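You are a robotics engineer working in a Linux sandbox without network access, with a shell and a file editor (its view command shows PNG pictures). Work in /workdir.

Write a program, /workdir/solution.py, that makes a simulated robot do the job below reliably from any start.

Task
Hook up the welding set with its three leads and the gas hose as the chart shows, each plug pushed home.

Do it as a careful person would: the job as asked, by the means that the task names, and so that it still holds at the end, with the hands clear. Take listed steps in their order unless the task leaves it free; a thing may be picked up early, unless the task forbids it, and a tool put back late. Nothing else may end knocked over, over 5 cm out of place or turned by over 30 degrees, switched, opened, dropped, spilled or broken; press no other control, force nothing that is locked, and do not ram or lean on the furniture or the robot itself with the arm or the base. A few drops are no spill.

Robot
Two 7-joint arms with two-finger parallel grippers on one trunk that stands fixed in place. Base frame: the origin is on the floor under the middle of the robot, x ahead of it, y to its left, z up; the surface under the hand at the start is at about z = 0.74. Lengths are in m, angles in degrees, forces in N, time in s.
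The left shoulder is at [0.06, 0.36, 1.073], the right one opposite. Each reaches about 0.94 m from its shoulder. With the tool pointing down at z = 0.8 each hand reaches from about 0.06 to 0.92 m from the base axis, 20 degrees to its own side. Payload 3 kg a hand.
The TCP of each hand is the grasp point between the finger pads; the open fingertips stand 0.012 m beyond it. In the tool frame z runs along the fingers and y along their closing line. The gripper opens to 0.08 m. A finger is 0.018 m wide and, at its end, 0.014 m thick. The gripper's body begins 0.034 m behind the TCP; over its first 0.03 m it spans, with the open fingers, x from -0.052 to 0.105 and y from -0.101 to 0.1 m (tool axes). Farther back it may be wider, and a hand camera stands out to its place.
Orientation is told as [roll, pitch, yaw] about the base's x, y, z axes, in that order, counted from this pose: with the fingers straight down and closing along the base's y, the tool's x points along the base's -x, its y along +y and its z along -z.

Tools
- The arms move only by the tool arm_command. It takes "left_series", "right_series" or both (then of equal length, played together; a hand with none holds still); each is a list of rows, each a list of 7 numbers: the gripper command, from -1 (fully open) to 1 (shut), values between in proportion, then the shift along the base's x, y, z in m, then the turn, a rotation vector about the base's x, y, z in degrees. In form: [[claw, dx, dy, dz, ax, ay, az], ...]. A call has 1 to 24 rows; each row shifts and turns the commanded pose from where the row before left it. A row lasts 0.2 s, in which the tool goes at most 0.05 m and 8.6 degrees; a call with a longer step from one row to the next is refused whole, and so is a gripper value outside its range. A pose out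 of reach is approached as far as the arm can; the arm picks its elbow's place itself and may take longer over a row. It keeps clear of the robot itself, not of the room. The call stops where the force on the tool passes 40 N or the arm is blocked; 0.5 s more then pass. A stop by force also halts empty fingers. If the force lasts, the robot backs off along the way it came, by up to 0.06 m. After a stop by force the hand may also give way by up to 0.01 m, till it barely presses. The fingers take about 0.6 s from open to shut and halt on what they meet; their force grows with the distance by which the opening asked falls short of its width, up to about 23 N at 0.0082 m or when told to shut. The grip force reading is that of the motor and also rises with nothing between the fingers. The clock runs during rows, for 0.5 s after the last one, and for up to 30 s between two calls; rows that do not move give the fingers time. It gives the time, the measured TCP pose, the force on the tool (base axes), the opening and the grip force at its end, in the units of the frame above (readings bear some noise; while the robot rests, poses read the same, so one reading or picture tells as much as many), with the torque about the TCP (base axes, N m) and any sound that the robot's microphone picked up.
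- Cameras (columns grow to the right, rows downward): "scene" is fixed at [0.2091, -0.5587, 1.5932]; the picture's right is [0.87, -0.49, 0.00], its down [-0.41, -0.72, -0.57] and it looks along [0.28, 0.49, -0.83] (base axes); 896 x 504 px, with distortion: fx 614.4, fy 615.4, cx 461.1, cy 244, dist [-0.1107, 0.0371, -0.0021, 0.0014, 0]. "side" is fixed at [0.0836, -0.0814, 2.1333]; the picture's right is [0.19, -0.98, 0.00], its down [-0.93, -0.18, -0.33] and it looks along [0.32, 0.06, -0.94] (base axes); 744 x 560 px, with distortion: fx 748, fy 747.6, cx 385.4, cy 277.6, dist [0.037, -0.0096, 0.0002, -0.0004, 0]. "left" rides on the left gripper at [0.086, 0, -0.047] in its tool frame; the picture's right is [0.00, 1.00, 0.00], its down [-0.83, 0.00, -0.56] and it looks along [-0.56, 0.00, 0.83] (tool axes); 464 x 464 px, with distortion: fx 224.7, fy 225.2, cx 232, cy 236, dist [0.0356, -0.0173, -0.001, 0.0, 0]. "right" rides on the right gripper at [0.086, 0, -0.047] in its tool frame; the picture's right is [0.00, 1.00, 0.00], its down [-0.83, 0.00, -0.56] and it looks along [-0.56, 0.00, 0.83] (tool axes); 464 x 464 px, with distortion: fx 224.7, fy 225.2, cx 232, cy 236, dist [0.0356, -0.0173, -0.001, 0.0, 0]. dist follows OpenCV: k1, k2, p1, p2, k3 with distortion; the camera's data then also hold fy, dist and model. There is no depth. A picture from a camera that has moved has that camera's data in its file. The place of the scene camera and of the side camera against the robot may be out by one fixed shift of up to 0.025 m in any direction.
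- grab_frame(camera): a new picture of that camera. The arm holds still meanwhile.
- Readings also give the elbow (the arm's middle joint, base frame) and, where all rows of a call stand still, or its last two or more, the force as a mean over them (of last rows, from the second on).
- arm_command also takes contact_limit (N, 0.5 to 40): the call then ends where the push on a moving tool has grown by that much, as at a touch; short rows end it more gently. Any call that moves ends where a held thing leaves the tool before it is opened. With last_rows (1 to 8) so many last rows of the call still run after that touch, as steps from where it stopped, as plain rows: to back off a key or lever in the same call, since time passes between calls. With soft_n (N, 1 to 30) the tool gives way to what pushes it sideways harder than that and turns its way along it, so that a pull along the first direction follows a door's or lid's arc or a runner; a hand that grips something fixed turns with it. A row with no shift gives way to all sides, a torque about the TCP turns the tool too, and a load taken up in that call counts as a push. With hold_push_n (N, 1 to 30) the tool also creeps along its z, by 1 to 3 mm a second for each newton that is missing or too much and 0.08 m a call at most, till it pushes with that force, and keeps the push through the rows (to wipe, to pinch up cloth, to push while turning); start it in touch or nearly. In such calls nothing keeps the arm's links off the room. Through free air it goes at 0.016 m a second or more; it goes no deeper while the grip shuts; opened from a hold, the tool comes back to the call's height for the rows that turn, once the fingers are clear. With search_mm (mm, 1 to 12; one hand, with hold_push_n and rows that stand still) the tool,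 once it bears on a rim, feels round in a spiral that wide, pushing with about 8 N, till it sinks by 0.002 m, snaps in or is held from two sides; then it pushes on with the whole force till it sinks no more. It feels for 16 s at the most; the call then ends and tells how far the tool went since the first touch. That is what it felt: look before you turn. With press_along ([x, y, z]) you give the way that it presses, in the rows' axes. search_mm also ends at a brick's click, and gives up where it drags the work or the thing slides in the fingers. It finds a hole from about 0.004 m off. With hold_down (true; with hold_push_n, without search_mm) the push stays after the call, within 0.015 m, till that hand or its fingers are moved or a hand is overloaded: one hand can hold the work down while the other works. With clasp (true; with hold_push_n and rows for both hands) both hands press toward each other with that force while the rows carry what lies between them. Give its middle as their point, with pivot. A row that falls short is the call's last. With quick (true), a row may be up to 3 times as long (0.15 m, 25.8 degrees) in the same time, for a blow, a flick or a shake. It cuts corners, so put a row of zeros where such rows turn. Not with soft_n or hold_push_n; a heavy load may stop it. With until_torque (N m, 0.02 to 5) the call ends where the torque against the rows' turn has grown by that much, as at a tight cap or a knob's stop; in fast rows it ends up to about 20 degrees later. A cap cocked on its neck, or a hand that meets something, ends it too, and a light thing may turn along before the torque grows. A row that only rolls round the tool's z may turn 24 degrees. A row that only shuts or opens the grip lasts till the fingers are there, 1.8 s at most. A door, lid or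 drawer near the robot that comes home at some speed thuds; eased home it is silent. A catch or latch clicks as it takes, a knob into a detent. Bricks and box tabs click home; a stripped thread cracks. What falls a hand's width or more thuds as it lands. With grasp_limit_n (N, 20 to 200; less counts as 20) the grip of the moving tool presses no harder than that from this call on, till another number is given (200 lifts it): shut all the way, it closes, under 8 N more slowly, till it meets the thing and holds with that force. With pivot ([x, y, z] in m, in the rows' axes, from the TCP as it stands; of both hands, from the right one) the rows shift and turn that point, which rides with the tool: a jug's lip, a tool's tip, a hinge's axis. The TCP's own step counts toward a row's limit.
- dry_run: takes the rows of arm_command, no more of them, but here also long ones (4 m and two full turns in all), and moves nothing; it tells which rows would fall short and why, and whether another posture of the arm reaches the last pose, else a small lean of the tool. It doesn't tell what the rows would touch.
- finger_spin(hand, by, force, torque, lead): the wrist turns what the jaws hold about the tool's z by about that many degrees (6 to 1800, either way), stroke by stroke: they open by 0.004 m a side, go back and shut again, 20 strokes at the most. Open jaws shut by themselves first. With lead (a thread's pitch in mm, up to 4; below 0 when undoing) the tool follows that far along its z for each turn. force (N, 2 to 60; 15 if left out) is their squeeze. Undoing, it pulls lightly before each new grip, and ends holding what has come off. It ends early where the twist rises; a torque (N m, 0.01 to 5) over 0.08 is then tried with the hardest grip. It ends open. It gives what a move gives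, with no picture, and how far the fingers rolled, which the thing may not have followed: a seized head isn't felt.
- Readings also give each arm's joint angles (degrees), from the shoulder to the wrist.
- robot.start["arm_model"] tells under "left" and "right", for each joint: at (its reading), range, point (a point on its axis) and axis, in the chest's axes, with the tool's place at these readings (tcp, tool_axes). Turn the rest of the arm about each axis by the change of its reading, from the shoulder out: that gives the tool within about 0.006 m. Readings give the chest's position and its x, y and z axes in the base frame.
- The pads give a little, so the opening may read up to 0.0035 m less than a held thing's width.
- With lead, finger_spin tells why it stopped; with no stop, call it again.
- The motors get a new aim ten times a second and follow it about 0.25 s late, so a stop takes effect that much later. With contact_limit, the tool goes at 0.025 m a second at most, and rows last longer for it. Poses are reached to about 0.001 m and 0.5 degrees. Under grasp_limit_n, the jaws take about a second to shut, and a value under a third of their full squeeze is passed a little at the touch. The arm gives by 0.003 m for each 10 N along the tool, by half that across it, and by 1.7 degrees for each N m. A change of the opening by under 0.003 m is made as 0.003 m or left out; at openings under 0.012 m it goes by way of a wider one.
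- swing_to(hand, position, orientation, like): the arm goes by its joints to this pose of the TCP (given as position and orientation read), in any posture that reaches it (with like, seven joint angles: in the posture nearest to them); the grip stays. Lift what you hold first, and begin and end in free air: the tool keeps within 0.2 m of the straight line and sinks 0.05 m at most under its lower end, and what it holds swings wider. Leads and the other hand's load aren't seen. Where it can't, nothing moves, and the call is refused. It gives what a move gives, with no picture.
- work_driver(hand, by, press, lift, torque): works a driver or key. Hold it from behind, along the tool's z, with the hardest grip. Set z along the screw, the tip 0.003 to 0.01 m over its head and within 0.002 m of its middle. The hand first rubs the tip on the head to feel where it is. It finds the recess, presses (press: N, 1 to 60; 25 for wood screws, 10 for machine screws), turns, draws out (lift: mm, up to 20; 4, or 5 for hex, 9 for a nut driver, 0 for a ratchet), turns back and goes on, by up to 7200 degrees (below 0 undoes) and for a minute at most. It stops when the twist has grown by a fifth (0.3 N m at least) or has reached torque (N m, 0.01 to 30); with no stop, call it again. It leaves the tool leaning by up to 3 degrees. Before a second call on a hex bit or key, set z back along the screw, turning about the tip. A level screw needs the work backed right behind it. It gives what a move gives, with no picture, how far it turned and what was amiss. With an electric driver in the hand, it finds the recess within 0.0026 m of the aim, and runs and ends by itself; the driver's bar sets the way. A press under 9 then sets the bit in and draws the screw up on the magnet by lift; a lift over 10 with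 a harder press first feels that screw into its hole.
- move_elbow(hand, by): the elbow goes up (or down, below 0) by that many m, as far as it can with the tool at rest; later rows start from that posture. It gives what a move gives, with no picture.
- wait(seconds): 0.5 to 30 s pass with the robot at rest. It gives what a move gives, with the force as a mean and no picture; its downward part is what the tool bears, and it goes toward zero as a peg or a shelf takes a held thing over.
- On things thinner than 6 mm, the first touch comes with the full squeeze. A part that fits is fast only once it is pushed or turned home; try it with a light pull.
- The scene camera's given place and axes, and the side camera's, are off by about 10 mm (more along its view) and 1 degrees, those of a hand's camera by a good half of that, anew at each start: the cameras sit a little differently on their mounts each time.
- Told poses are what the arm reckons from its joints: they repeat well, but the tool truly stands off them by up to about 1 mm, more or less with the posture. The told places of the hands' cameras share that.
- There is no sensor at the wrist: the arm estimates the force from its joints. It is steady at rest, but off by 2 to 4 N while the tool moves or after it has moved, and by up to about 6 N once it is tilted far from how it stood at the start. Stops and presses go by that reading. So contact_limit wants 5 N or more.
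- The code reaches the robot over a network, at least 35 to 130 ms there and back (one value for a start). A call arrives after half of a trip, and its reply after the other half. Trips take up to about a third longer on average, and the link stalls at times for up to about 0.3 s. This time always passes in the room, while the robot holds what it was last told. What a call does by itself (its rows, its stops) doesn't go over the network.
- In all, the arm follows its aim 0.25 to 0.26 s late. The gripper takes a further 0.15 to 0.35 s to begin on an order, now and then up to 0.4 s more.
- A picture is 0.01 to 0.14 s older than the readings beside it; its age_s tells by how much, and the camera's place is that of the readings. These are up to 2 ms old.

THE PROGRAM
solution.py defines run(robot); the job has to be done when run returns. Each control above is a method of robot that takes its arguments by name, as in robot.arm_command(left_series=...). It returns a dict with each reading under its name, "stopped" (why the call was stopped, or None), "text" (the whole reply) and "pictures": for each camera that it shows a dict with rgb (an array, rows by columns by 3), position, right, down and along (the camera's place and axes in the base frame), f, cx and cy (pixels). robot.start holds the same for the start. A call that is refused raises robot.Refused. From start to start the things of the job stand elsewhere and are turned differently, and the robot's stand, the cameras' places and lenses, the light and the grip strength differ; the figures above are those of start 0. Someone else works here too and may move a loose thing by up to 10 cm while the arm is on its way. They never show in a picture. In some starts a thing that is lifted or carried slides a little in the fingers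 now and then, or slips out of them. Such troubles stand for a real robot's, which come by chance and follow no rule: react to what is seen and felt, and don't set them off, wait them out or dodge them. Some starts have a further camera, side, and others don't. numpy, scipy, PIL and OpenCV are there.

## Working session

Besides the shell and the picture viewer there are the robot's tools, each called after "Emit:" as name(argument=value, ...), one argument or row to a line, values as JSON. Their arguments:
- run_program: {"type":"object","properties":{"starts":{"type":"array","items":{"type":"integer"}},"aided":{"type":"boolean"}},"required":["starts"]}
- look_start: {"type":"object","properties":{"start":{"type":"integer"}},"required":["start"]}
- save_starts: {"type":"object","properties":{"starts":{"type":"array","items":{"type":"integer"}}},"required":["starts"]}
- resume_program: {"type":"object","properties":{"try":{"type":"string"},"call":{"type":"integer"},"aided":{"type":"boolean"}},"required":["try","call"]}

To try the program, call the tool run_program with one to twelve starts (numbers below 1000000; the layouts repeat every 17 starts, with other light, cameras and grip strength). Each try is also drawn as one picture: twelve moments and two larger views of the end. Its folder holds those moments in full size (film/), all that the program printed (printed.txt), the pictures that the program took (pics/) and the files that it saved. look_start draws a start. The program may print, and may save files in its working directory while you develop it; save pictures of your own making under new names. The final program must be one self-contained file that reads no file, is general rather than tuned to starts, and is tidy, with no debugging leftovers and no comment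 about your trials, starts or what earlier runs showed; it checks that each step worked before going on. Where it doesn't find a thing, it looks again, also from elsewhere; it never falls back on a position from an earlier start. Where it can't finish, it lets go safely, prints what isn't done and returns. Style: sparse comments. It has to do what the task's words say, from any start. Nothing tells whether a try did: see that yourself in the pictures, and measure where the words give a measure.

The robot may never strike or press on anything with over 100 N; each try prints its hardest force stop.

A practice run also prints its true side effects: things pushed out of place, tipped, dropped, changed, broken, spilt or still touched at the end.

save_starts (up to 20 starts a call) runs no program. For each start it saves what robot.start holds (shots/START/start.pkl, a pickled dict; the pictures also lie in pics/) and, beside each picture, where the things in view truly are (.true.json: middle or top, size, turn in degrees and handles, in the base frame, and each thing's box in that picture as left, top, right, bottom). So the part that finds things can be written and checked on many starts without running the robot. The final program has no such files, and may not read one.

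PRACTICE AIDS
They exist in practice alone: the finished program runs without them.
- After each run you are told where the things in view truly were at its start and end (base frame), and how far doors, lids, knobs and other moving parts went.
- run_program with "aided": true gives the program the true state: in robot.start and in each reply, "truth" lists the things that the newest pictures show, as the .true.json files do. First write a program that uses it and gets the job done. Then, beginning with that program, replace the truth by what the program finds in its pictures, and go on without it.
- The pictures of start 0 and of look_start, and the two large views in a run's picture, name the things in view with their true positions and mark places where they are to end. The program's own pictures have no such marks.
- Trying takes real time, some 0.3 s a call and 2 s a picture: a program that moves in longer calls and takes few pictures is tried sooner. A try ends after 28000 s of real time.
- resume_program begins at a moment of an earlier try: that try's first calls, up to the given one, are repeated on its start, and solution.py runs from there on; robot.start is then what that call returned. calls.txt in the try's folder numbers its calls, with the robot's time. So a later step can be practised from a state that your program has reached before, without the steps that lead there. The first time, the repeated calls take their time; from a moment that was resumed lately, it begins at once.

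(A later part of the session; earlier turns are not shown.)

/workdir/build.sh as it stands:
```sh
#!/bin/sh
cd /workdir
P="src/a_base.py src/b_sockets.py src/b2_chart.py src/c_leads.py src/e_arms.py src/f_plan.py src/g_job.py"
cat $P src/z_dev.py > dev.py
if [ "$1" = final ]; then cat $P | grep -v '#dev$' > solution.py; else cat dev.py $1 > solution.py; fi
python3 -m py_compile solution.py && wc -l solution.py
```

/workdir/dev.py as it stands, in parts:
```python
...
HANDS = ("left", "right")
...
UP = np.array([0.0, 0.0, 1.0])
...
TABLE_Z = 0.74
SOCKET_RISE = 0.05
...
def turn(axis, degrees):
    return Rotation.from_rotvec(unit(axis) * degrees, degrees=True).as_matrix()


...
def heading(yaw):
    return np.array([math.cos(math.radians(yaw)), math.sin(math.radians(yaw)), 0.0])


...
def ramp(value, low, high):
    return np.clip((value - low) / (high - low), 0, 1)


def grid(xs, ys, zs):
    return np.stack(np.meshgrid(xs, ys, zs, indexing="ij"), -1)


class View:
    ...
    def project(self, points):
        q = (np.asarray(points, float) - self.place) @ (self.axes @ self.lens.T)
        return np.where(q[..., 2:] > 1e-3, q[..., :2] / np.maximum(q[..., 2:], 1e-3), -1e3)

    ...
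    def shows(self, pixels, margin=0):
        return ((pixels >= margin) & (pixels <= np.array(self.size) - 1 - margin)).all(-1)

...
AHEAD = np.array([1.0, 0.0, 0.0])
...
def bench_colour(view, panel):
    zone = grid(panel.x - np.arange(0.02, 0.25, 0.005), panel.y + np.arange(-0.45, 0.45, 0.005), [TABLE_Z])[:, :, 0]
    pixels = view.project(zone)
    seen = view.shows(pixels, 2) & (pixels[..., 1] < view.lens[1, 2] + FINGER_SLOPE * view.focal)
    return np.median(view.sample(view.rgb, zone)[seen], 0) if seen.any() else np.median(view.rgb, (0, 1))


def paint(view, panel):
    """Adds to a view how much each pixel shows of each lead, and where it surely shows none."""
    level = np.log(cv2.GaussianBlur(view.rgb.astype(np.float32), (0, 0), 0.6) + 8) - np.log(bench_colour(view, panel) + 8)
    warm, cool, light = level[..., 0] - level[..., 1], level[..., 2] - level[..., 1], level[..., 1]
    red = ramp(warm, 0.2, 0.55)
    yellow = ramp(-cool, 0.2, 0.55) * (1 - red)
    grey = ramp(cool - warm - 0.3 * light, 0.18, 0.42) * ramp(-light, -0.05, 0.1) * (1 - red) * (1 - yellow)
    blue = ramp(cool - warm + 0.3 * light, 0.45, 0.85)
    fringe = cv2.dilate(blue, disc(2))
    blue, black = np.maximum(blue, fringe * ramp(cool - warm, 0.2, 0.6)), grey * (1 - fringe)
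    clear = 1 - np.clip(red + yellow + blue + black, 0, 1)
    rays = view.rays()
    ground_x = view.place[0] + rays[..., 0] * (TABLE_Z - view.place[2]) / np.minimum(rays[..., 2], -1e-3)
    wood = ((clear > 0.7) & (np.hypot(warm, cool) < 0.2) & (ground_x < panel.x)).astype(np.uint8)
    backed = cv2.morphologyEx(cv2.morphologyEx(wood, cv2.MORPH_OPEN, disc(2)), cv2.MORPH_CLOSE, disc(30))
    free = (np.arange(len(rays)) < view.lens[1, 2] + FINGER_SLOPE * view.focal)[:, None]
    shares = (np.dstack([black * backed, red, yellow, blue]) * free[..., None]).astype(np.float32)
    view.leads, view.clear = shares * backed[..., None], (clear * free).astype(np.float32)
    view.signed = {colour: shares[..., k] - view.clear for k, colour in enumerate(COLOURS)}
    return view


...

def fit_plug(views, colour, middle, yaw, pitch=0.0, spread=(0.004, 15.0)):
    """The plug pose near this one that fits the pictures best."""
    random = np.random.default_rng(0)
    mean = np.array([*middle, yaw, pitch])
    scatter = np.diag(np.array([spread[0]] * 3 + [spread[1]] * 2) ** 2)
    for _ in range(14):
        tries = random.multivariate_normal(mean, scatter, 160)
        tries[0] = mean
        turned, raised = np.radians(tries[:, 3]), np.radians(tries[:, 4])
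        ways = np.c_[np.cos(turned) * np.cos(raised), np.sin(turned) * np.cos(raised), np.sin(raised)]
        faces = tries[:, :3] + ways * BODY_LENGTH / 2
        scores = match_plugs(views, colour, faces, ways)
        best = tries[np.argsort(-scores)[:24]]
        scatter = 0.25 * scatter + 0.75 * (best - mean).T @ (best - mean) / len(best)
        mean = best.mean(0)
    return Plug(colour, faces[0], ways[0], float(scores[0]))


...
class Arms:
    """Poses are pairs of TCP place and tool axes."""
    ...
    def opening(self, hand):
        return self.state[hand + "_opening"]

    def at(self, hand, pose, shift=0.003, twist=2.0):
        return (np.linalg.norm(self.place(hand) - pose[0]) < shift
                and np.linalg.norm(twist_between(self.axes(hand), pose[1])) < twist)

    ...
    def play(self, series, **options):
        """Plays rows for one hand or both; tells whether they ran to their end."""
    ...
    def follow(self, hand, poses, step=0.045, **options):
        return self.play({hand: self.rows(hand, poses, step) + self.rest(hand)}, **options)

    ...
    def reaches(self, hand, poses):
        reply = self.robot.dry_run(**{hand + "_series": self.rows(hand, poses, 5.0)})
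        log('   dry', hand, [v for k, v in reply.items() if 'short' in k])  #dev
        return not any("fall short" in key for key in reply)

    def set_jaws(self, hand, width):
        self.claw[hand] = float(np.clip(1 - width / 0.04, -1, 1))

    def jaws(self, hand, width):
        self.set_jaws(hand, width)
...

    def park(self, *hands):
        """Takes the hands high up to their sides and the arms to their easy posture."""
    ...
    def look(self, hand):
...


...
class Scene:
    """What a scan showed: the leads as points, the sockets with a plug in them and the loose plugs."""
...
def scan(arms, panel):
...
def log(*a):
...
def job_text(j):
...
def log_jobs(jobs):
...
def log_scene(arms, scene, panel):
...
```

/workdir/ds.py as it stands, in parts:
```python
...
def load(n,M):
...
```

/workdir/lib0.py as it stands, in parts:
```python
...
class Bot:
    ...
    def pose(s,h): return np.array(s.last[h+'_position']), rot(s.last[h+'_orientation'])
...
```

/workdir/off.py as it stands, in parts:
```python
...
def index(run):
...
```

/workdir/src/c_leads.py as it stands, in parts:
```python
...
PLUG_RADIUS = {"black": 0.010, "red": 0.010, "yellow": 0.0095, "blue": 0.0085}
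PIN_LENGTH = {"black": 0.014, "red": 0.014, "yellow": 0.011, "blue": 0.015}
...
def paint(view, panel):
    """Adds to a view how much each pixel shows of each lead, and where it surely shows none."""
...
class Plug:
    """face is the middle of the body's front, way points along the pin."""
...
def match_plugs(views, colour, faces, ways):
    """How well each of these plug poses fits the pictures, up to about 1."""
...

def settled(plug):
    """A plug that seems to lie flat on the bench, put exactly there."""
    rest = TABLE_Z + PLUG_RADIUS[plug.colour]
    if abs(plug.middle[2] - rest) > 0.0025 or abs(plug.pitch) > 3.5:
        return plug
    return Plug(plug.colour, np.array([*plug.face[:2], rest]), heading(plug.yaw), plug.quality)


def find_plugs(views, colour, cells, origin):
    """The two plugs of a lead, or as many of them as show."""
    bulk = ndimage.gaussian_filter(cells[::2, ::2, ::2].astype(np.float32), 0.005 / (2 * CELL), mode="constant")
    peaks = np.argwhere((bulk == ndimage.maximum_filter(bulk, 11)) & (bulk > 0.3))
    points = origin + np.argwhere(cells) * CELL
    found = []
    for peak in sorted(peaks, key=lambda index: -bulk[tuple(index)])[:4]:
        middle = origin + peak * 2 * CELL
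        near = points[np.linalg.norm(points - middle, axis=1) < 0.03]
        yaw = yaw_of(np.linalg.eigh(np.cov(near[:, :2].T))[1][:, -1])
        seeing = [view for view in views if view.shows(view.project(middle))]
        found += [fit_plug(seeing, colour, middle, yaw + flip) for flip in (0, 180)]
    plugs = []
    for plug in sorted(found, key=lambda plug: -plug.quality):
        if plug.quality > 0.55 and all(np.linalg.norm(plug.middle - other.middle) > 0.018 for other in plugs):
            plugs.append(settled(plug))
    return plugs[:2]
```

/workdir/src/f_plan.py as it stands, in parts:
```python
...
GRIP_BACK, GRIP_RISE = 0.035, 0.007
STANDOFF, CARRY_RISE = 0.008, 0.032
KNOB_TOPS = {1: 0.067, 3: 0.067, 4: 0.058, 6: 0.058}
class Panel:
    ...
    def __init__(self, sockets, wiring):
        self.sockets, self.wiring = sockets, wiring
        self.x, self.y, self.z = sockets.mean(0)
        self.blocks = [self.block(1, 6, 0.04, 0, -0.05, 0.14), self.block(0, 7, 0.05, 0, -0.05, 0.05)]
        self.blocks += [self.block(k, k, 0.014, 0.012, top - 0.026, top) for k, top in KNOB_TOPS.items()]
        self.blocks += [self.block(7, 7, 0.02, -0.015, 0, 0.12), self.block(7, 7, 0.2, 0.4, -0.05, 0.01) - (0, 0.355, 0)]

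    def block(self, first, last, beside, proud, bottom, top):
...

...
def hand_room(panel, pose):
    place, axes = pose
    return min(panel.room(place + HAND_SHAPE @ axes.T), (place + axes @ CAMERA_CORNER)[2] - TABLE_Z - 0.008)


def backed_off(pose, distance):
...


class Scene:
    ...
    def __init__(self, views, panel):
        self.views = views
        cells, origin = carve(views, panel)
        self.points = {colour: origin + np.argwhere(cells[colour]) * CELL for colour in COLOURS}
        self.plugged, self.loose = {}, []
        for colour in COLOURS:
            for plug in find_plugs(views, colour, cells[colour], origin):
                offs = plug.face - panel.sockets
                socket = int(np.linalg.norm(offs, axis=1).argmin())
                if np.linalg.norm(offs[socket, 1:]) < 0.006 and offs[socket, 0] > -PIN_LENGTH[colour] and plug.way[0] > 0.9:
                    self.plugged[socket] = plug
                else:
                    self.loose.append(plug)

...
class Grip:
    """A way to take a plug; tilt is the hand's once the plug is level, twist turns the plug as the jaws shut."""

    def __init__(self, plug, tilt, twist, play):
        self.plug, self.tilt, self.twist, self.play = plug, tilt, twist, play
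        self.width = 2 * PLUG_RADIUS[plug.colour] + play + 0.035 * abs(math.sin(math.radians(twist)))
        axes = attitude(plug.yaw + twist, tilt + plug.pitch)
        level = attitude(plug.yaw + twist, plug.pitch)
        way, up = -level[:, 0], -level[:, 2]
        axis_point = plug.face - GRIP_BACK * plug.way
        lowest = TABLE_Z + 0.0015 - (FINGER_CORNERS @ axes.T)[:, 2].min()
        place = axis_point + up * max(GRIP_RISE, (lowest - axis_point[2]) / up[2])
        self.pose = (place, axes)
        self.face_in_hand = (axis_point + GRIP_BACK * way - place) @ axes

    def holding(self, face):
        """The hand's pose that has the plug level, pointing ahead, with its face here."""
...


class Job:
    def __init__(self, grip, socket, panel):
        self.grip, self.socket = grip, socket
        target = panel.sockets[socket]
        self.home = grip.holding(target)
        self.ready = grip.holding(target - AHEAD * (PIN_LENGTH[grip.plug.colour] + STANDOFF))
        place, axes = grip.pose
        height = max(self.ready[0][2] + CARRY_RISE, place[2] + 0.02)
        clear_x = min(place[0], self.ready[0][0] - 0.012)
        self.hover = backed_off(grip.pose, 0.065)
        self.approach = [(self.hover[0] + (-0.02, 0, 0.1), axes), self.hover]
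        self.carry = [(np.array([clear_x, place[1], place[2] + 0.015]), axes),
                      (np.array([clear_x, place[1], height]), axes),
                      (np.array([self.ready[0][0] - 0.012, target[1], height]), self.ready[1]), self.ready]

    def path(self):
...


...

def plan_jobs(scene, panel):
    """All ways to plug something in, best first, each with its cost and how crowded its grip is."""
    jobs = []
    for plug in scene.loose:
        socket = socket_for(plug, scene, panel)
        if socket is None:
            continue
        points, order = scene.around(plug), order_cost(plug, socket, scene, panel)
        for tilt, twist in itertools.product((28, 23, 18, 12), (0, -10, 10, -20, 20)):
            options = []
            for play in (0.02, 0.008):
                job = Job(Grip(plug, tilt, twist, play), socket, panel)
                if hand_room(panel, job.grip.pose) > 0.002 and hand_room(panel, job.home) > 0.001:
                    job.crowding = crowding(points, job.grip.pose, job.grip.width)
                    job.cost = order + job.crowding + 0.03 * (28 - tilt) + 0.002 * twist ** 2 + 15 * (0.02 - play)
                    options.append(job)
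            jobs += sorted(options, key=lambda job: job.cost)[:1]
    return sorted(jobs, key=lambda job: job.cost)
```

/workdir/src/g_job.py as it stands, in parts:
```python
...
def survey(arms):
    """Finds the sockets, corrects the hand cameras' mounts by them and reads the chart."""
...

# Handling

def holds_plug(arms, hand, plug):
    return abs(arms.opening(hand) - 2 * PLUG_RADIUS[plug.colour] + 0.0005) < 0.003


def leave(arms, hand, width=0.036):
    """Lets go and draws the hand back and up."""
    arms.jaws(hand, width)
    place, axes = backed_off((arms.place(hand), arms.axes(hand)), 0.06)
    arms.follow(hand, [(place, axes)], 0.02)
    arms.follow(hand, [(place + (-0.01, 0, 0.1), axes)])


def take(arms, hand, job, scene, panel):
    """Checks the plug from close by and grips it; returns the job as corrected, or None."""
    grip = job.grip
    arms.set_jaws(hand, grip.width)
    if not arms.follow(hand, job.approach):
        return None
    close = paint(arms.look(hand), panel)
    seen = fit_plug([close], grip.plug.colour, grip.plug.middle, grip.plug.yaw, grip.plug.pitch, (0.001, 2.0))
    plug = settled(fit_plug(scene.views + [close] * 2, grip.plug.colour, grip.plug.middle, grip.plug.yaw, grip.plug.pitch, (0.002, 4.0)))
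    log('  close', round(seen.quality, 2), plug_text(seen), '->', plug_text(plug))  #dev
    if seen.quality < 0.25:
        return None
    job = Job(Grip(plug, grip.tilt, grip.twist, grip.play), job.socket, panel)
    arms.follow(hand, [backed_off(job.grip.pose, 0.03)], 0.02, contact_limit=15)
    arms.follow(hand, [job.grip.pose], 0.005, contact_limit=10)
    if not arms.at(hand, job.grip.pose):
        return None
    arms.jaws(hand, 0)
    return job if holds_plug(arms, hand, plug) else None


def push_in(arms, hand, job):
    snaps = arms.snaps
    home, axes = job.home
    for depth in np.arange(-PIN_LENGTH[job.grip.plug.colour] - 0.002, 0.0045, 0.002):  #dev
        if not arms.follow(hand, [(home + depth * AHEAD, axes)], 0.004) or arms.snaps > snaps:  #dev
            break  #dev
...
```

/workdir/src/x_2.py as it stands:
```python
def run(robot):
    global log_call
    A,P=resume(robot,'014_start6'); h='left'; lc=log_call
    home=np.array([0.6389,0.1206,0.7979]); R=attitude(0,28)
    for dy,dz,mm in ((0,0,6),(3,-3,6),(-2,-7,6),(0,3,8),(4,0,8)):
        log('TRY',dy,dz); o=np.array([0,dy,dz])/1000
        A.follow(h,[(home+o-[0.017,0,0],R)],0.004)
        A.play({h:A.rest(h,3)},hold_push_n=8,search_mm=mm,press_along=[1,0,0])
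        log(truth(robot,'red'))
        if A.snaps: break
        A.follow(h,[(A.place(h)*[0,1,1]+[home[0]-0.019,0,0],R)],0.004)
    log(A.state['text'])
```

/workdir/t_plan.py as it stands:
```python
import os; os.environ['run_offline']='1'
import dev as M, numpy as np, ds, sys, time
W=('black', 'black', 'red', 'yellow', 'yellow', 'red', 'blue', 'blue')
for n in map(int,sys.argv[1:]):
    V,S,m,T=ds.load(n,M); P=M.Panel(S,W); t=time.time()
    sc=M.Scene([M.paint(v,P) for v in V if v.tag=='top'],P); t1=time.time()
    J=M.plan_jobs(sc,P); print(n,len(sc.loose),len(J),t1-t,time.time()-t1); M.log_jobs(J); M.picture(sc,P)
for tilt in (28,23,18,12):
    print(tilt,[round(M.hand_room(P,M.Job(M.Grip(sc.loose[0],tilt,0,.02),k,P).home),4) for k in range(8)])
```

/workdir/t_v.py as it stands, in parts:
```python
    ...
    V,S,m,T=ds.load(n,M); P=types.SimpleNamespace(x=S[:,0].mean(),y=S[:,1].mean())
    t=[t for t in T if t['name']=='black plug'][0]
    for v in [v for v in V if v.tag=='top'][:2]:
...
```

View /workdir/v/b.png

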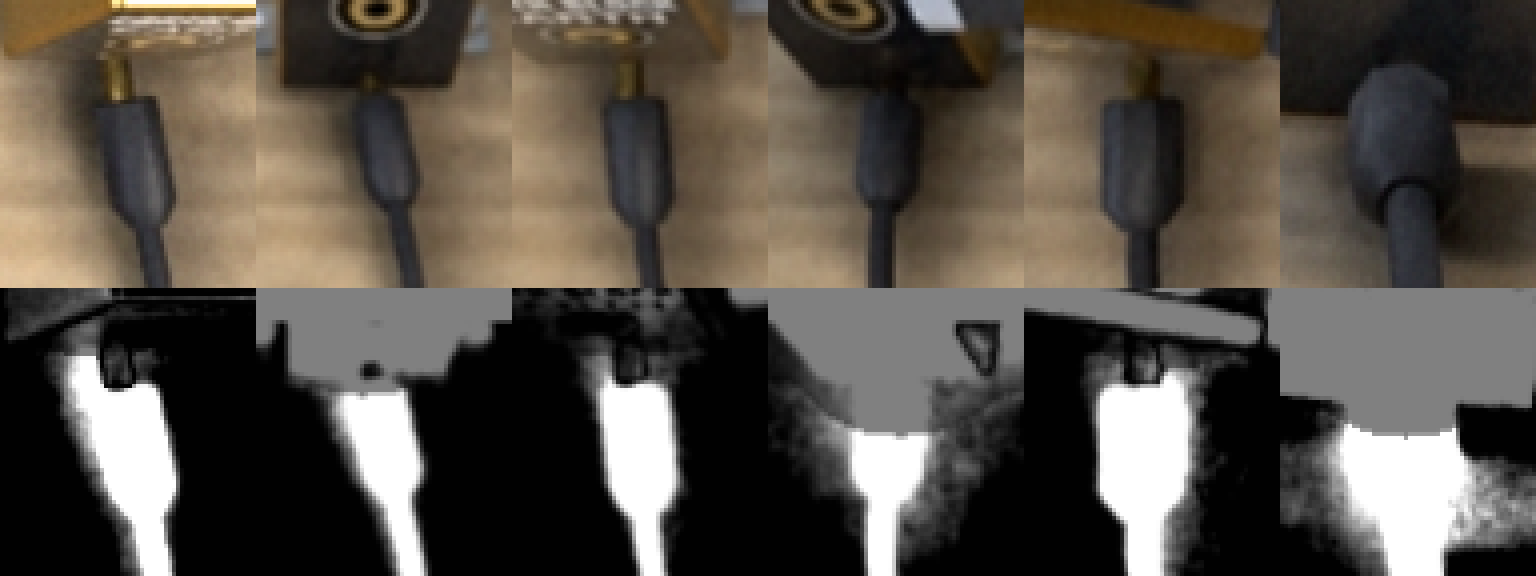

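```bash
cd /workdir && cat > t_tune.py <<'EOF'
import off, dev as M, numpy as np, ds, types, sys
np.set_printoptions(precision=2,suppress=True,linewidth=170)
D=[]
for n in range(17):
    V,S,m,T=ds.load(n,M); L=[]
    for tr in T:
        if tr['name']=='black plug' and tr['tilt']==90:
            u=M.heading(tr['yaw']+90); L.append((np.array(tr['centre'])+u*.014,tr['yaw']+90))
    D.append((0,[v for v in V if v.tag=='top' and v.hand=='left'],types.SimpleNamespace(x=S[:,0].mean(),y=S[:,1].mean()),L))
for run,ks in(('014_start0',(0,3)),('014_start6',(0,6,7,8,9,10,11)),('014_start10',(0,3))):
    for k in ks:
        V,P,C=off.scan(M,run,k); sc=M.Scene(V,P); D.append((1,[v for v in V if v.hand=='left'],P,[(p.face*[1,1,0]+[0,0,.75],p.yaw) for p in sc.loose if p.colour=='black']))
base=open('dev.py').read()
def test(name,subs):
    s=base
    for a,b in subs:
        assert a in s,a
        s=s.replace(a,b)
    G={}; exec(s,G); E=[[],[]]
    for kind,V,P,L in D:
        W=[G['paint'](v,P) for v in V]
        for face,yaw in L:
            u=M.heading(yaw); p=G['fit_plug']([v for v in W if v.shows(v.project(face))],'black',face-u*.016,yaw); d=p.face-face
            E[kind].append([d@u*1e3,d@np.cross(M.UP,u)*1e3,d[2]*1e3,(p.yaw-yaw+180)%360-180,p.pitch,p.quality])
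    e=np.array(E[0]); f=np.array(E[1]); print(name,e.mean(0),e.std(0),e[:,5].min().round(2),'|',f[:,[2,4,5]].mean(0),f[:,[2,4]].std(0),f[:,5].min().round(2),flush=True)
g="ramp(cool - warm - 0.3 * light, 0.18, 0.42) * ramp(-light, -0.05, 0.1)"
o2=[("0.6) + 8) - np.log(bench_colour(view, panel) + 8)","0.6) + 1) - np.log(bench_colour(view, panel) + 1)")]
if sys.argv[1]=='0':
  test('base',[])
  for p,lo,hi in((.5,.08,.22),(.5,.06,.26),(.3,.1,.28),(.7,.06,.18),(1,.05,.14)):
    test(f'pow {p} {lo} {hi}',o2+[(g,f"ramp((cool - warm)*np.exp({p}*np.minimum(light,0)), {lo}, {hi}) * ramp(-light, -0.05, 0.1)")])
else:
  for k,cap,lo,hi in((.3,.4,.2,.44),(.4,.35,.22,.46),(.3,.6,.22,.46),(.15,1,.16,.4),(.5,.3,.2,.5),(.3,.4,.15,.4)):
    test(f'cap {k} {cap} {lo} {hi}',o2+[(g,f"ramp(cool - warm + {k}*np.minimum(-light,{cap}), {lo}, {hi}) * ramp(-light, -0.05, 0.1)")])
EOF
(OMP_NUM_THREADS=1 python3 t_tune.py 0 > /tmp/a.txt 2>&1 & OMP_NUM_THREADS=1 python3 t_tune.py 1 > /tmp/b.txt 2>&1; wait); cat /tmp/a.txt /tmp/b.txt
```

```text
base [-0.3492 -0.141   0.5042 -0.1744  0.8087  0.8507] [0.7768 0.9851 2.2528 1.4496 3.49   0.0595] 0.7 | [1.2431 0.5109 0.7786] [2.3994 3.6311] 0.61
pow 0.5 0.08 0.22 [-1.6923  1.3435  1.8646  0.2064 -0.4093  0.6938] [1.4407 1.0398 2.0199 2.6052 6.5567 0.0782] 0.55 | [ 2.9472 -0.7434  0.7339] [1.5585 3.2411] 0.65
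pow 0.5 0.06 0.26 [-1.89    1.3841  2.0764  0.1746  0.2747  0.6642] [1.5391 1.3523 3.4452 3.3731 9.4844 0.0748] 0.53 | [ 2.7545 -0.2859  0.6993] [1.5705 3.0592] 0.62
pow 0.3 0.1 0.28 [-1.6871  1.0091  1.8874  0.3402  0.9358  0.6824] [1.3752 1.0378 2.2884 3.3905 6.6136 0.0767] 0.54 | [ 2.7198 -0.2501  0.7351] [1.6962 3.4488] 0.65
pow 0.7 0.06 0.18 [-1.6067  1.6438  1.8163  0.2127 -1.4664  0.7014] [1.4952 1.111  2.3291 2.4123 7.0581 0.0806] 0.55 | [ 3.101  -1.1008  0.7219] [1.599  2.9767] 0.65
pow 1 0.05 0.14 [-1.5029  2.3019  2.0169  0.4776  0.0843  0.662 ] [1.36   0.9849 3.2807 1.9084 6.7203 0.0793] 0.53 | [ 3.3013 -1.5961  0.6469] [1.6488 3.4587] 0.54
cap 0.3 0.4 0.2 0.44 [-1.1351  0.8521  1.3227  0.6502 -1.017   0.8065] [1.2382 1.0863 1.6395 2.1787 5.0627 0.0632] 0.64 | [ 2.296  -0.743   0.8649] [1.0833 2.397 ] 0.78
cap 0.4 0.35 0.22 0.46 [-1.1236  0.8685  1.3236  0.6533 -1.097   0.8075] [1.2432 1.0974 1.6203 2.1224 5.0572 0.0628] 0.64 | [ 2.2662 -0.9636  0.8659] [1.0786 2.4228] 0.78
cap 0.3 0.6 0.22 0.46 [-1.0292  0.8306  1.2542  0.8817 -0.8385  0.8399] [1.248  1.0964 1.5357 1.943  4.9538 0.0531] 0.69 | [2.4244 0.0407 0.8897] [1.2503 2.8928] 0.82
cap 0.15 1 0.16 0.4 [-0.9399  0.6603  1.307   0.7713 -0.7211  0.8594] [1.0878 1.1001 1.5266 1.6423 4.8954 0.048 ] 0.72 | [2.4226 0.0247 0.9022] [1.2359 3.36  ] 0.86
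cap 0.5 0.3 0.2 0.5 [-1.1578  0.8975  1.354   0.6441 -0.8868  0.8073] [1.2337 1.106  1.632  2.1238 5.0107 0.0601] 0.65 | [ 2.2729 -0.762   0.8653] [0.9906 2.8324] 0.78
cap 0.3 0.4 0.15 0.4 [-0.9507  0.9124  1.4856  0.6513 -0.6723  0.8491] [1.1481 1.1798 1.6647 1.5807 4.4011 0.0476] 0.73 | [2.7469 0.1687 0.8919] [1.2317 2.8414] 0.84
```

```bash
cd /workdir && python3 - <<'EOF'
def sub(f,*pairs):
    s=open('/workdir/src/'+f).read()
    for a,b in pairs:
        assert a in s,(f,a)
        s=s.replace(a,b)
    open('/workdir/src/'+f,'w').write(s)
sub('c_leads.py',("0.6) + 8) - np.log(bench_colour(view, panel) + 8)","0.6) + 2) - np.log(bench_colour(view, panel) + 2)"),
 ("ramp(cool - warm - 0.3 * light, 0.18, 0.42)","ramp(cool - warm - 0.2 * light, 0.17, 0.41)"),
 ("""def settled(plug):
    \"\"\"A plug that seems to lie flat on the bench, put exactly there.\"\"\"
    rest = TABLE_Z + PLUG_RADIUS[plug.colour]
    if abs(plug.middle[2] - rest) > 0.0025 or abs(plug.pitch) > 3.5:
        return plug
    return Plug(plug.colour, np.array([*plug.face[:2], rest]), heading(plug.yaw), plug.quality)
""","""def settled(plug, panel):
    \"\"\"A plug whose front seems to rest on the bench, put exactly there.\"\"\"
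    rest = panel.bench + PLUG_RADIUS[plug.colour]
    if plug.face[2] > rest + 0.0035:
        return plug
    way = plug.way if plug.pitch < -6 and plug.middle[2] > rest + 0.001 else heading(plug.yaw)
    return Plug(plug.colour, np.array([*plug.face[:2], rest]), way, plug.quality)
"""),("plugs.append(settled(plug))","plugs.append(plug)"))
sub('f_plan.py',("self.loose.append(plug)","self.loose.append(settled(plug, panel))"),
 ("        self.blocks = [self.block(1, 6","        self.bench = self.z - SOCKET_RISE\n        self.blocks = [self.block(1, 6"),
 ("[2] - TABLE_Z - 0.008)","[2] - panel.bench - 0.008)"),
 ("def __init__(self, plug, tilt, twist, play):","def __init__(self, plug, tilt, twist, play, bench):"),
 ("lowest = TABLE_Z + 0.0015","lowest = bench + 0.0012"),
 ("Grip(plug, tilt, twist, play)","Grip(plug, tilt, twist, play, panel.bench)"),
 ("""        self.face_in_hand = (axis_point + GRIP_BACK * way - place) @ axes
""","""        self.face = axis_point + GRIP_BACK * way
        self.shut_at(place)

    def shut_at(self, place):
        self.face_in_hand = (self.face - place) @ self.pose[1] * (1, 0, 1)
"""),
 ("target = panel.sockets[socket]\n","target = panel.sockets[socket] - NOSE_RISE * UP\n"),
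 ("STANDOFF, CARRY_RISE = 0.008, 0.032","STANDOFF, CARRY_RISE, NOSE_RISE = 0.007, 0.032, 0.001"),
 ("def plan_jobs(scene, panel):","def plan_jobs(scene, panel, failures):"),
 ("+ 15 * (0.02 - play)\n","+ 15 * (0.02 - play)\n                    job.cost += 0.5 * failures[socket] + 0.3 * failures[socket, tilt]\n"),
)
s=open('/workdir/src/g_job.py').read()
s=s[:s.index("# Handling")]+'''# Handling

def holds_plug(arms, hand, plug):
    return abs(arms.opening(hand) - 2 * PLUG_RADIUS[plug.colour] + 0.0005) < 0.003


def shows_plug(view, plug):
    shifts = grid([0], np.linspace(-0.002, 0.002, 3), np.linspace(-0.002, 0.004, 4)).reshape(-1, 3) @ turn(UP, plug.yaw).T
    quality = match_plugs([view], plug.colour, plug.face + shifts, np.tile(plug.way, (len(shifts), 1))).max()
    log('  close %.2f' % quality)  #dev
    return quality > 0.25


def leave(arms, hand, width=0.036):
    """Lets go and draws the hand back and up."""
    arms.jaws(hand, width)
    place, axes = backed_off((arms.place(hand), arms.axes(hand)), 0.06)
    arms.follow(hand, [(place, axes)], 0.02)
    arms.follow(hand, [(place + (-0.01, 0, 0.1), axes)])


def take(arms, hand, job, panel):
    """Checks from close by that the plug still lies there, and grips it."""
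    grip = job.grip
    arms.set_jaws(hand, grip.width)
    if not arms.follow(hand, job.approach) or not shows_plug(paint(arms.look(hand), panel), grip.plug):
        return False
    if arms.follow(hand, [backed_off(grip.pose, 0.025)], 0.02, contact_limit=15):
        arms.follow(hand, [grip.pose], 0.005, contact_limit=10)
    if not arms.at(hand, grip.pose):
        return False
    arms.jaws(hand, 0)
    grip.shut_at(arms.place(hand))
    return holds_plug(arms, hand, grip.plug)


def put_down(arms, hand, grip, panel):
    """Lays the held plug on the bench, clear of the set."""
    face = np.array([panel.x - 0.06, arms.place(hand)[1], panel.bench + PLUG_RADIUS[grip.plug.colour] + 0.002])
    place, axes = grip.holding(face)
    arms.follow(hand, [(np.array([*place[:2], max(arms.place(hand)[2], place[2])]), axes)], 0.01)
    arms.follow(hand, [(place, axes)], 0.005, contact_limit=7)


def find_hole(arms, hand, job):
    """Feels for the socket with the pin and slides it in as far as it goes easily."""
    home, axes = job.home
    pin = PIN_LENGTH[job.grip.plug.colour]
    arms.follow(hand, [(home - (pin + 0.003) * AHEAD, axes)], 0.004, contact_limit=8)
    arms.play({hand: arms.rest(hand, 3)}, hold_push_n=8, search_mm=5, press_along=AHEAD.tolist())
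    log('  found', job.grip.plug.colour, hand, ((arms.place(hand) - home) * 1000).round(1))  #dev
    return arms.place(hand)[0] > home[0] - pin + 0.004


def push(arms, hand, farthest):
    """Pushes ahead ever harder until the plug snaps home or the hand has come this far."""
    snaps = arms.snaps
    for stroke in (0.004, 0.004, 0.0055, 0.0055, 0.007, 0.007):
        if arms.snaps > snaps or arms.place(hand)[0] > farthest:
            break
        arms.follow(hand, [(arms.place(hand) + stroke * AHEAD, arms.axes(hand))], 0.002)
    return arms.snaps > snaps


def plug_in(arms, hand, job, panel):
    """Tells whether the plug snapped home."""
    home, snaps = False, arms.snaps
    if take(arms, hand, job, panel):
        job = Job(job.grip, job.socket, panel)
        arms.follow(hand, job.carry, 0.02)
        if holds_plug(arms, hand, job.grip.plug):
            if arms.at(hand, job.ready) and find_hole(arms, hand, job):
                home = arms.snaps > snaps or push(arms, hand, job.home[0][0] + 0.002)
            else:
                put_down(arms, hand, job.grip, panel)
    leave(arms, hand)
    arms.park(hand)
    return home


def choose(arms, jobs, panel):
    for job in jobs[:25]:
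        middle = job.grip.plug.face[1] + panel.sockets[job.socket, 1]
        for hand in HANDS if middle > 0 else HANDS[::-1]:
            if arms.reaches(hand, job.path()):
                return hand, job
    return None, None


def run(robot):
    arms = Arms(robot)
    arms.park(*HANDS)
    panel = survey(arms)
    failures = Counter()
    for _ in range(14):
        scene = scan(arms, panel)
        log_scene(arms, scene, panel)  #dev
        jobs = plan_jobs(scene, panel, failures)
        log_jobs(jobs)  #dev
        hand, job = choose(arms, jobs, panel)
        if not job:
            break
        log('JOB', hand, job_text(job))  #dev
        done = plug_in(arms, hand, job, panel)
        if not done:
            failures.update([job.socket, (job.socket, job.grip.tilt)])
        log('RESULT', job.socket, done)  #dev
    print("plugged", sorted(scene.plugged))
'''
open('/workdir/src/g_job.py','w').write(s)
EOF
sed -i 's/M.Grip(sc.loose\[0\],tilt,0,.02)/M.Grip(sc.loose[0],tilt,0,.02,P.bench)/; s/M.plan_jobs(sc,P)/M.plan_jobs(sc,P,M.Counter())/' t_plan.py; ./build.sh; python3 t_plan.py 0 | head -3
```

```text
842 solution.py
0 8 85 2.0340161323547363 0.1167445182800293
   opt red [0.4828 0.0201 0.7501] y-32 p0.0 q0.94->5 cost -0.60 crowd 0.00 tilt 28 twist 0 w 0.040
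   opt black [0.5061 0.2377 0.7501] y-29 p0.0 q0.90->1 cost -0.31 crowd 0.00 tilt 28 twist 0 w 0.040
Traceback (most recent call last):
  File "/workdir/t_plan.py", line 7, in <module>
    J=M.plan_jobs(sc,P,M.Counter()); print(n,len(sc.loose),len(J),t1-t,time.time()-t1); M.log_jobs(J); M.picture(sc,P)
                                                                                        ~~~~~~~~~~^^^
  File "/workdir/dev.py", line 817, in log_jobs
    if j.grip.plug not in seen: seen.append(j.grip.plug); log('   opt', job_text(j))
                                                          ~~~^^^^^^^^^^^^^^^^^^^^^^^
  File "/workdir/dev.py", line 803, in log
    print(*a, file=DEV['log'], flush=True)
    ~~~~~^^^^^^^^^^^^^^^^^^^^^^^^^^^^^^^^^
BrokenPipeError: [Errno 32] Broken pipe
Exception ignored on flushing sys.stdout:
BrokenPipeError: [Errno 32] Broken pipe
```

Emit:
run_program(
  starts=[0,6,10,11],
  aided=true,
)

```text
start 0: the program ran to its end; ended at 633 s after 367 calls; force stops 1, the hardest at 49 N; side effects: none; picture: runs/017_start0/film.png
truly, at the start (base frame, m): black lead middle [0.421, 0.343, 0.746]; black plug middle [0.544, 0.336, 0.75], turned -119.0 degrees; black plug middle [0.494, 0.245, 0.75], turned -119.0 degrees; red lead middle [0.404, 0.129, 0.746]; red plug middle [0.525, 0.116, 0.75], turned -121.0 degrees; red plug middle [0.471, 0.027, 0.75], turned -121.0 degrees; yellow lead middle [0.399, -0.083, 0.745]; yellow plug middle [0.521, -0.078, 0.75], turned -113.0 degrees; yellow plug middle [0.48, -0.173, 0.75], turned -113.0 degrees; blue hose middle [0.296, -0.233, 0.745]; blue plug middle [0.419, -0.244, 0.748], turned -120.0 degrees; blue plug middle [0.367, -0.334, 0.748], turned -120.0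 degrees; long rib middle [0.52, -0.524, 0.769], turned 0.0 degrees
truly, at the end (base frame, m): black lead middle [0.451, 0.195, 0.779]; black plug middle [0.561, 0.255, 0.789], turned -90.0 degrees; black plug middle [0.561, 0.133, 0.79], turned -91.0 degrees; red lead middle [0.468, -0.043, 0.783]; red plug middle [0.561, 0.069, 0.79], turned -88.0 degrees; red plug middle [0.561, -0.169, 0.79], turned -92.0 degrees; yellow lead middle [0.45, -0.044, 0.782]; yellow plug middle [0.558, 0.007, 0.789], turned -91.0 degrees; yellow plug middle [0.559, -0.106, 0.789], turned -92.0 degrees; blue hose middle [0.451, -0.293, 0.778]; blue plug middle [0.562, -0.233, 0.79], turned -90.0 degrees; blue plug middle [0.562, -0.355, 0.79], turned -91.0 degrees; job card middle [0.11, 0.67, 0.96], turned 0.0 degrees; long rib middle [0.52, -0.524, 0.769], turned 0.0 degrees; long apron middle [0.52, -0.558, 0.769], turned 0.0 degrees; long rib middle [0.52, -0.592, 0.769], turned 0.0 degrees
plugged [0, 1, 2, 3, 4, 5, 6, 7]

start 6: the program ran to its end; ended at 593 s after 312 calls; force stops 2, the hardest at 47 N; side effects: none; picture: runs/017_start6/film.png
truly, at the start (base frame, m): black lead middle [0.498, 0.352, 0.746]; black plug middle [0.619, 0.369, 0.75], turned -107.0 degrees; black plug middle [0.589, 0.27, 0.75], turned -107.0 degrees; red lead middle [0.512, 0.129, 0.746]; red plug middle [0.611, 0.201, 0.75], turned -79.0 degrees; red plug middle [0.631, 0.099, 0.75], turned -79.0 degrees; yellow lead middle [0.46, -0.034, 0.745]; yellow plug middle [0.581, -0.029, 0.75], turned -113.0 degrees; yellow plug middle [0.54, -0.125, 0.75], turned -113.0 degrees; blue hose middle [0.432, -0.236, 0.745]; blue plug middle [0.553, -0.212, 0.748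], turned -103.0 degrees; blue plug middle [0.529, -0.313, 0.748], turned -103.0 degrees
truly, at the end (base frame, m): black lead middle [0.551, 0.244, 0.777]; black plug middle [0.66, 0.305, 0.79], turned -90.0 degrees; black plug middle [0.66, 0.183, 0.789], turned -91.0 degrees; red lead middle [0.565, -0.001, 0.779]; red plug middle [0.66, 0.119, 0.79], turned -88.0 degrees; red plug middle [0.661, -0.119, 0.79], turned -92.0 degrees; yellow lead middle [0.55, -0.001, 0.775]; yellow plug middle [0.659, 0.057, 0.789], turned -90.0 degrees; yellow plug middle [0.657, -0.057, 0.79], turned -91.0 degrees; blue hose middle [0.551, -0.243, 0.776]; blue plug middle [0.661, -0.183, 0.789], turned -90.0 degrees; blue plug middle [0.662, -0.305, 0.789], turned -91.0 degrees; job card middle [0.21, 0.72, 0.96], turned 0.0 degrees; square tube leg middle [0.445, -0.715, 0.795], turned -90.0 degrees; long apron middle [0.62, -0.508, 0.769], turned 0.0 degrees; long rib middle [0.62, -0.474, 0.769], turned 0.0 degrees
plugged [0, 1, 2, 3, 4, 5, 6, 7]

start 10: the program crashed; ended at 52 s after 36 calls; force stops 0; side effects: none; picture: runs/017_start10/film.png
truly, at the start (base frame, m): black lead middle [0.38, 0.404, 0.746]; black plug middle [0.5, 0.43, 0.75], turned -103.0 degrees; black plug middle [0.476, 0.329, 0.75], turned -103.0 degrees; red lead middle [0.391, 0.221, 0.746]; red plug middle [0.512, 0.236, 0.75], turned -108.0 degrees; red plug middle [0.48, 0.137, 0.75], turned -108.0 degrees; yellow lead middle [0.394, 0.056, 0.745]; yellow plug middle [0.515, 0.061, 0.75], turned -114.0 degrees; yellow plug middle [0.474, -0.035, 0.75], turned -113.0 degrees; blue hose middle [0.327, -0.193, 0.745]; blue plug middle [0.42, -0.113, 0.748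], turned -74.0 degrees; blue plug middle [0.449, -0.213, 0.748], turned -74.0 degrees
truly, at the end (base frame, m): black lead middle [0.38, 0.404, 0.746]; black plug middle [0.5, 0.43, 0.75], turned -103.0 degrees; black plug middle [0.476, 0.329, 0.75], turned -103.0 degrees; red lead middle [0.391, 0.221, 0.746]; red plug middle [0.512, 0.236, 0.75], turned -108.0 degrees; red plug middle [0.48, 0.137, 0.75], turned -108.0 degrees; yellow lead middle [0.394, 0.056, 0.745]; yellow plug middle [0.515, 0.061, 0.75], turned -114.0 degrees; yellow plug middle [0.474, -0.035, 0.75], turned -113.0 degrees; blue hose middle [0.327, -0.193, 0.745]; blue plug middle [0.42, -0.113, 0.748], turned -74.0 degrees; blue plug middle [0.449, -0.213, 0.748], turned -74.0 degrees; square tube leg middle [0.345, -0.615, 0.795], turned -90.0 degrees; long apron middle [0.52, -0.476, 0.769], turned 0.0 degrees; long rib middle [0.52, -0.442, 0.769], turned 0.0 degrees; long apron middle [0.52, -0.408, 0.769], turned 0.0 degrees
Traceback (most recent call last):
  File "solution.py", line 780, in run
    panel = survey(arms)
  File "solution.py", line 675, in survey
    return Panel(sockets, wiring)
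  File "solution.py", line 490, in __init__
    self.blocks = [self.block(1, 6, 0.04, 0, -0.05, 0.14), self.block(0, 7, 0.05, 0, -0.05, 0.05)]
                                                           ~~~~~~~~~~^^^^^^^^^^^^^^^^^^^^^^^^^^^^
  File "solution.py", line 495, in block
    return np.array([[self.x - proud, self.sockets[last, 1] - beside, self.z + bottom],
                                      ~~~~~~~~~~~~^^^^^^^^^
IndexError: index 7 is out of bounds for axis 0 with size 7

start 11: the program ran to its end; ended at 823 s after 510 calls; force stops 2, the hardest at 50 N; side effects: none; picture: runs/017_start11/film.png
truly, at the start (base frame, m): black lead middle [0.365, 0.261, 0.746]; black plug middle [0.465, 0.323, 0.75], turned -86.0 degrees; black plug middle [0.485, 0.224, 0.75], turned -84.0 degrees; red lead middle [0.324, 0.116, 0.746]; red plug middle [0.45, 0.127, 0.75], turned -109.0 degrees; red plug middle [0.407, 0.034, 0.75], turned -106.0 degrees; yellow lead middle [0.344, -0.087, 0.745]; yellow plug middle [0.463, -0.061, 0.75], turned -103.0 degrees; yellow plug middle [0.439, -0.162, 0.75], turned -103.0 degrees; blue hose middle [0.292, -0.307, 0.745]; blue plug middle [0.381, -0.222, 0.748], turned -71.0 degrees; blue plug middle [0.415, -0.32, 0.748], turned -71.0 degrees
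truly, at the end (base frame, m): black lead middle [0.401, 0.194, 0.779]; black plug middle [0.511, 0.255, 0.79], turned -89.0 degrees; black plug middle [0.511, 0.133, 0.79], turned -91.0 degrees; red lead middle [0.424, -0.046, 0.796]; red plug middle [0.51, 0.069, 0.79], turned -88.0 degrees; red plug middle [0.511, -0.17, 0.789], turned -91.0 degrees; yellow lead middle [0.381, -0.026, 0.76]; yellow plug middle [0.509, 0.007, 0.79], turned -90.0 degrees; yellow plug middle [0.459, -0.117, 0.75], turned -110.0 degrees; blue hose middle [0.401, -0.295, 0.777]; blue plug middle [0.51, -0.234, 0.79], turned -89.0 degrees; blue plug middle [0.512, -0.355, 0.79], turned -90.0 degrees; long rib middle [0.47, -0.524, 0.769], turned 0.0 degrees; long apron middle [0.47, -0.558, 0.769], turned 0.0 degrees; long rib middle [0.47, -0.592, 0.769], turned 0.0 degrees; long apron middle [0.47, -0.626, 0.769], turned 0.0 degrees
plugged [0, 1, 2, 3, 5, 6, 7]
```

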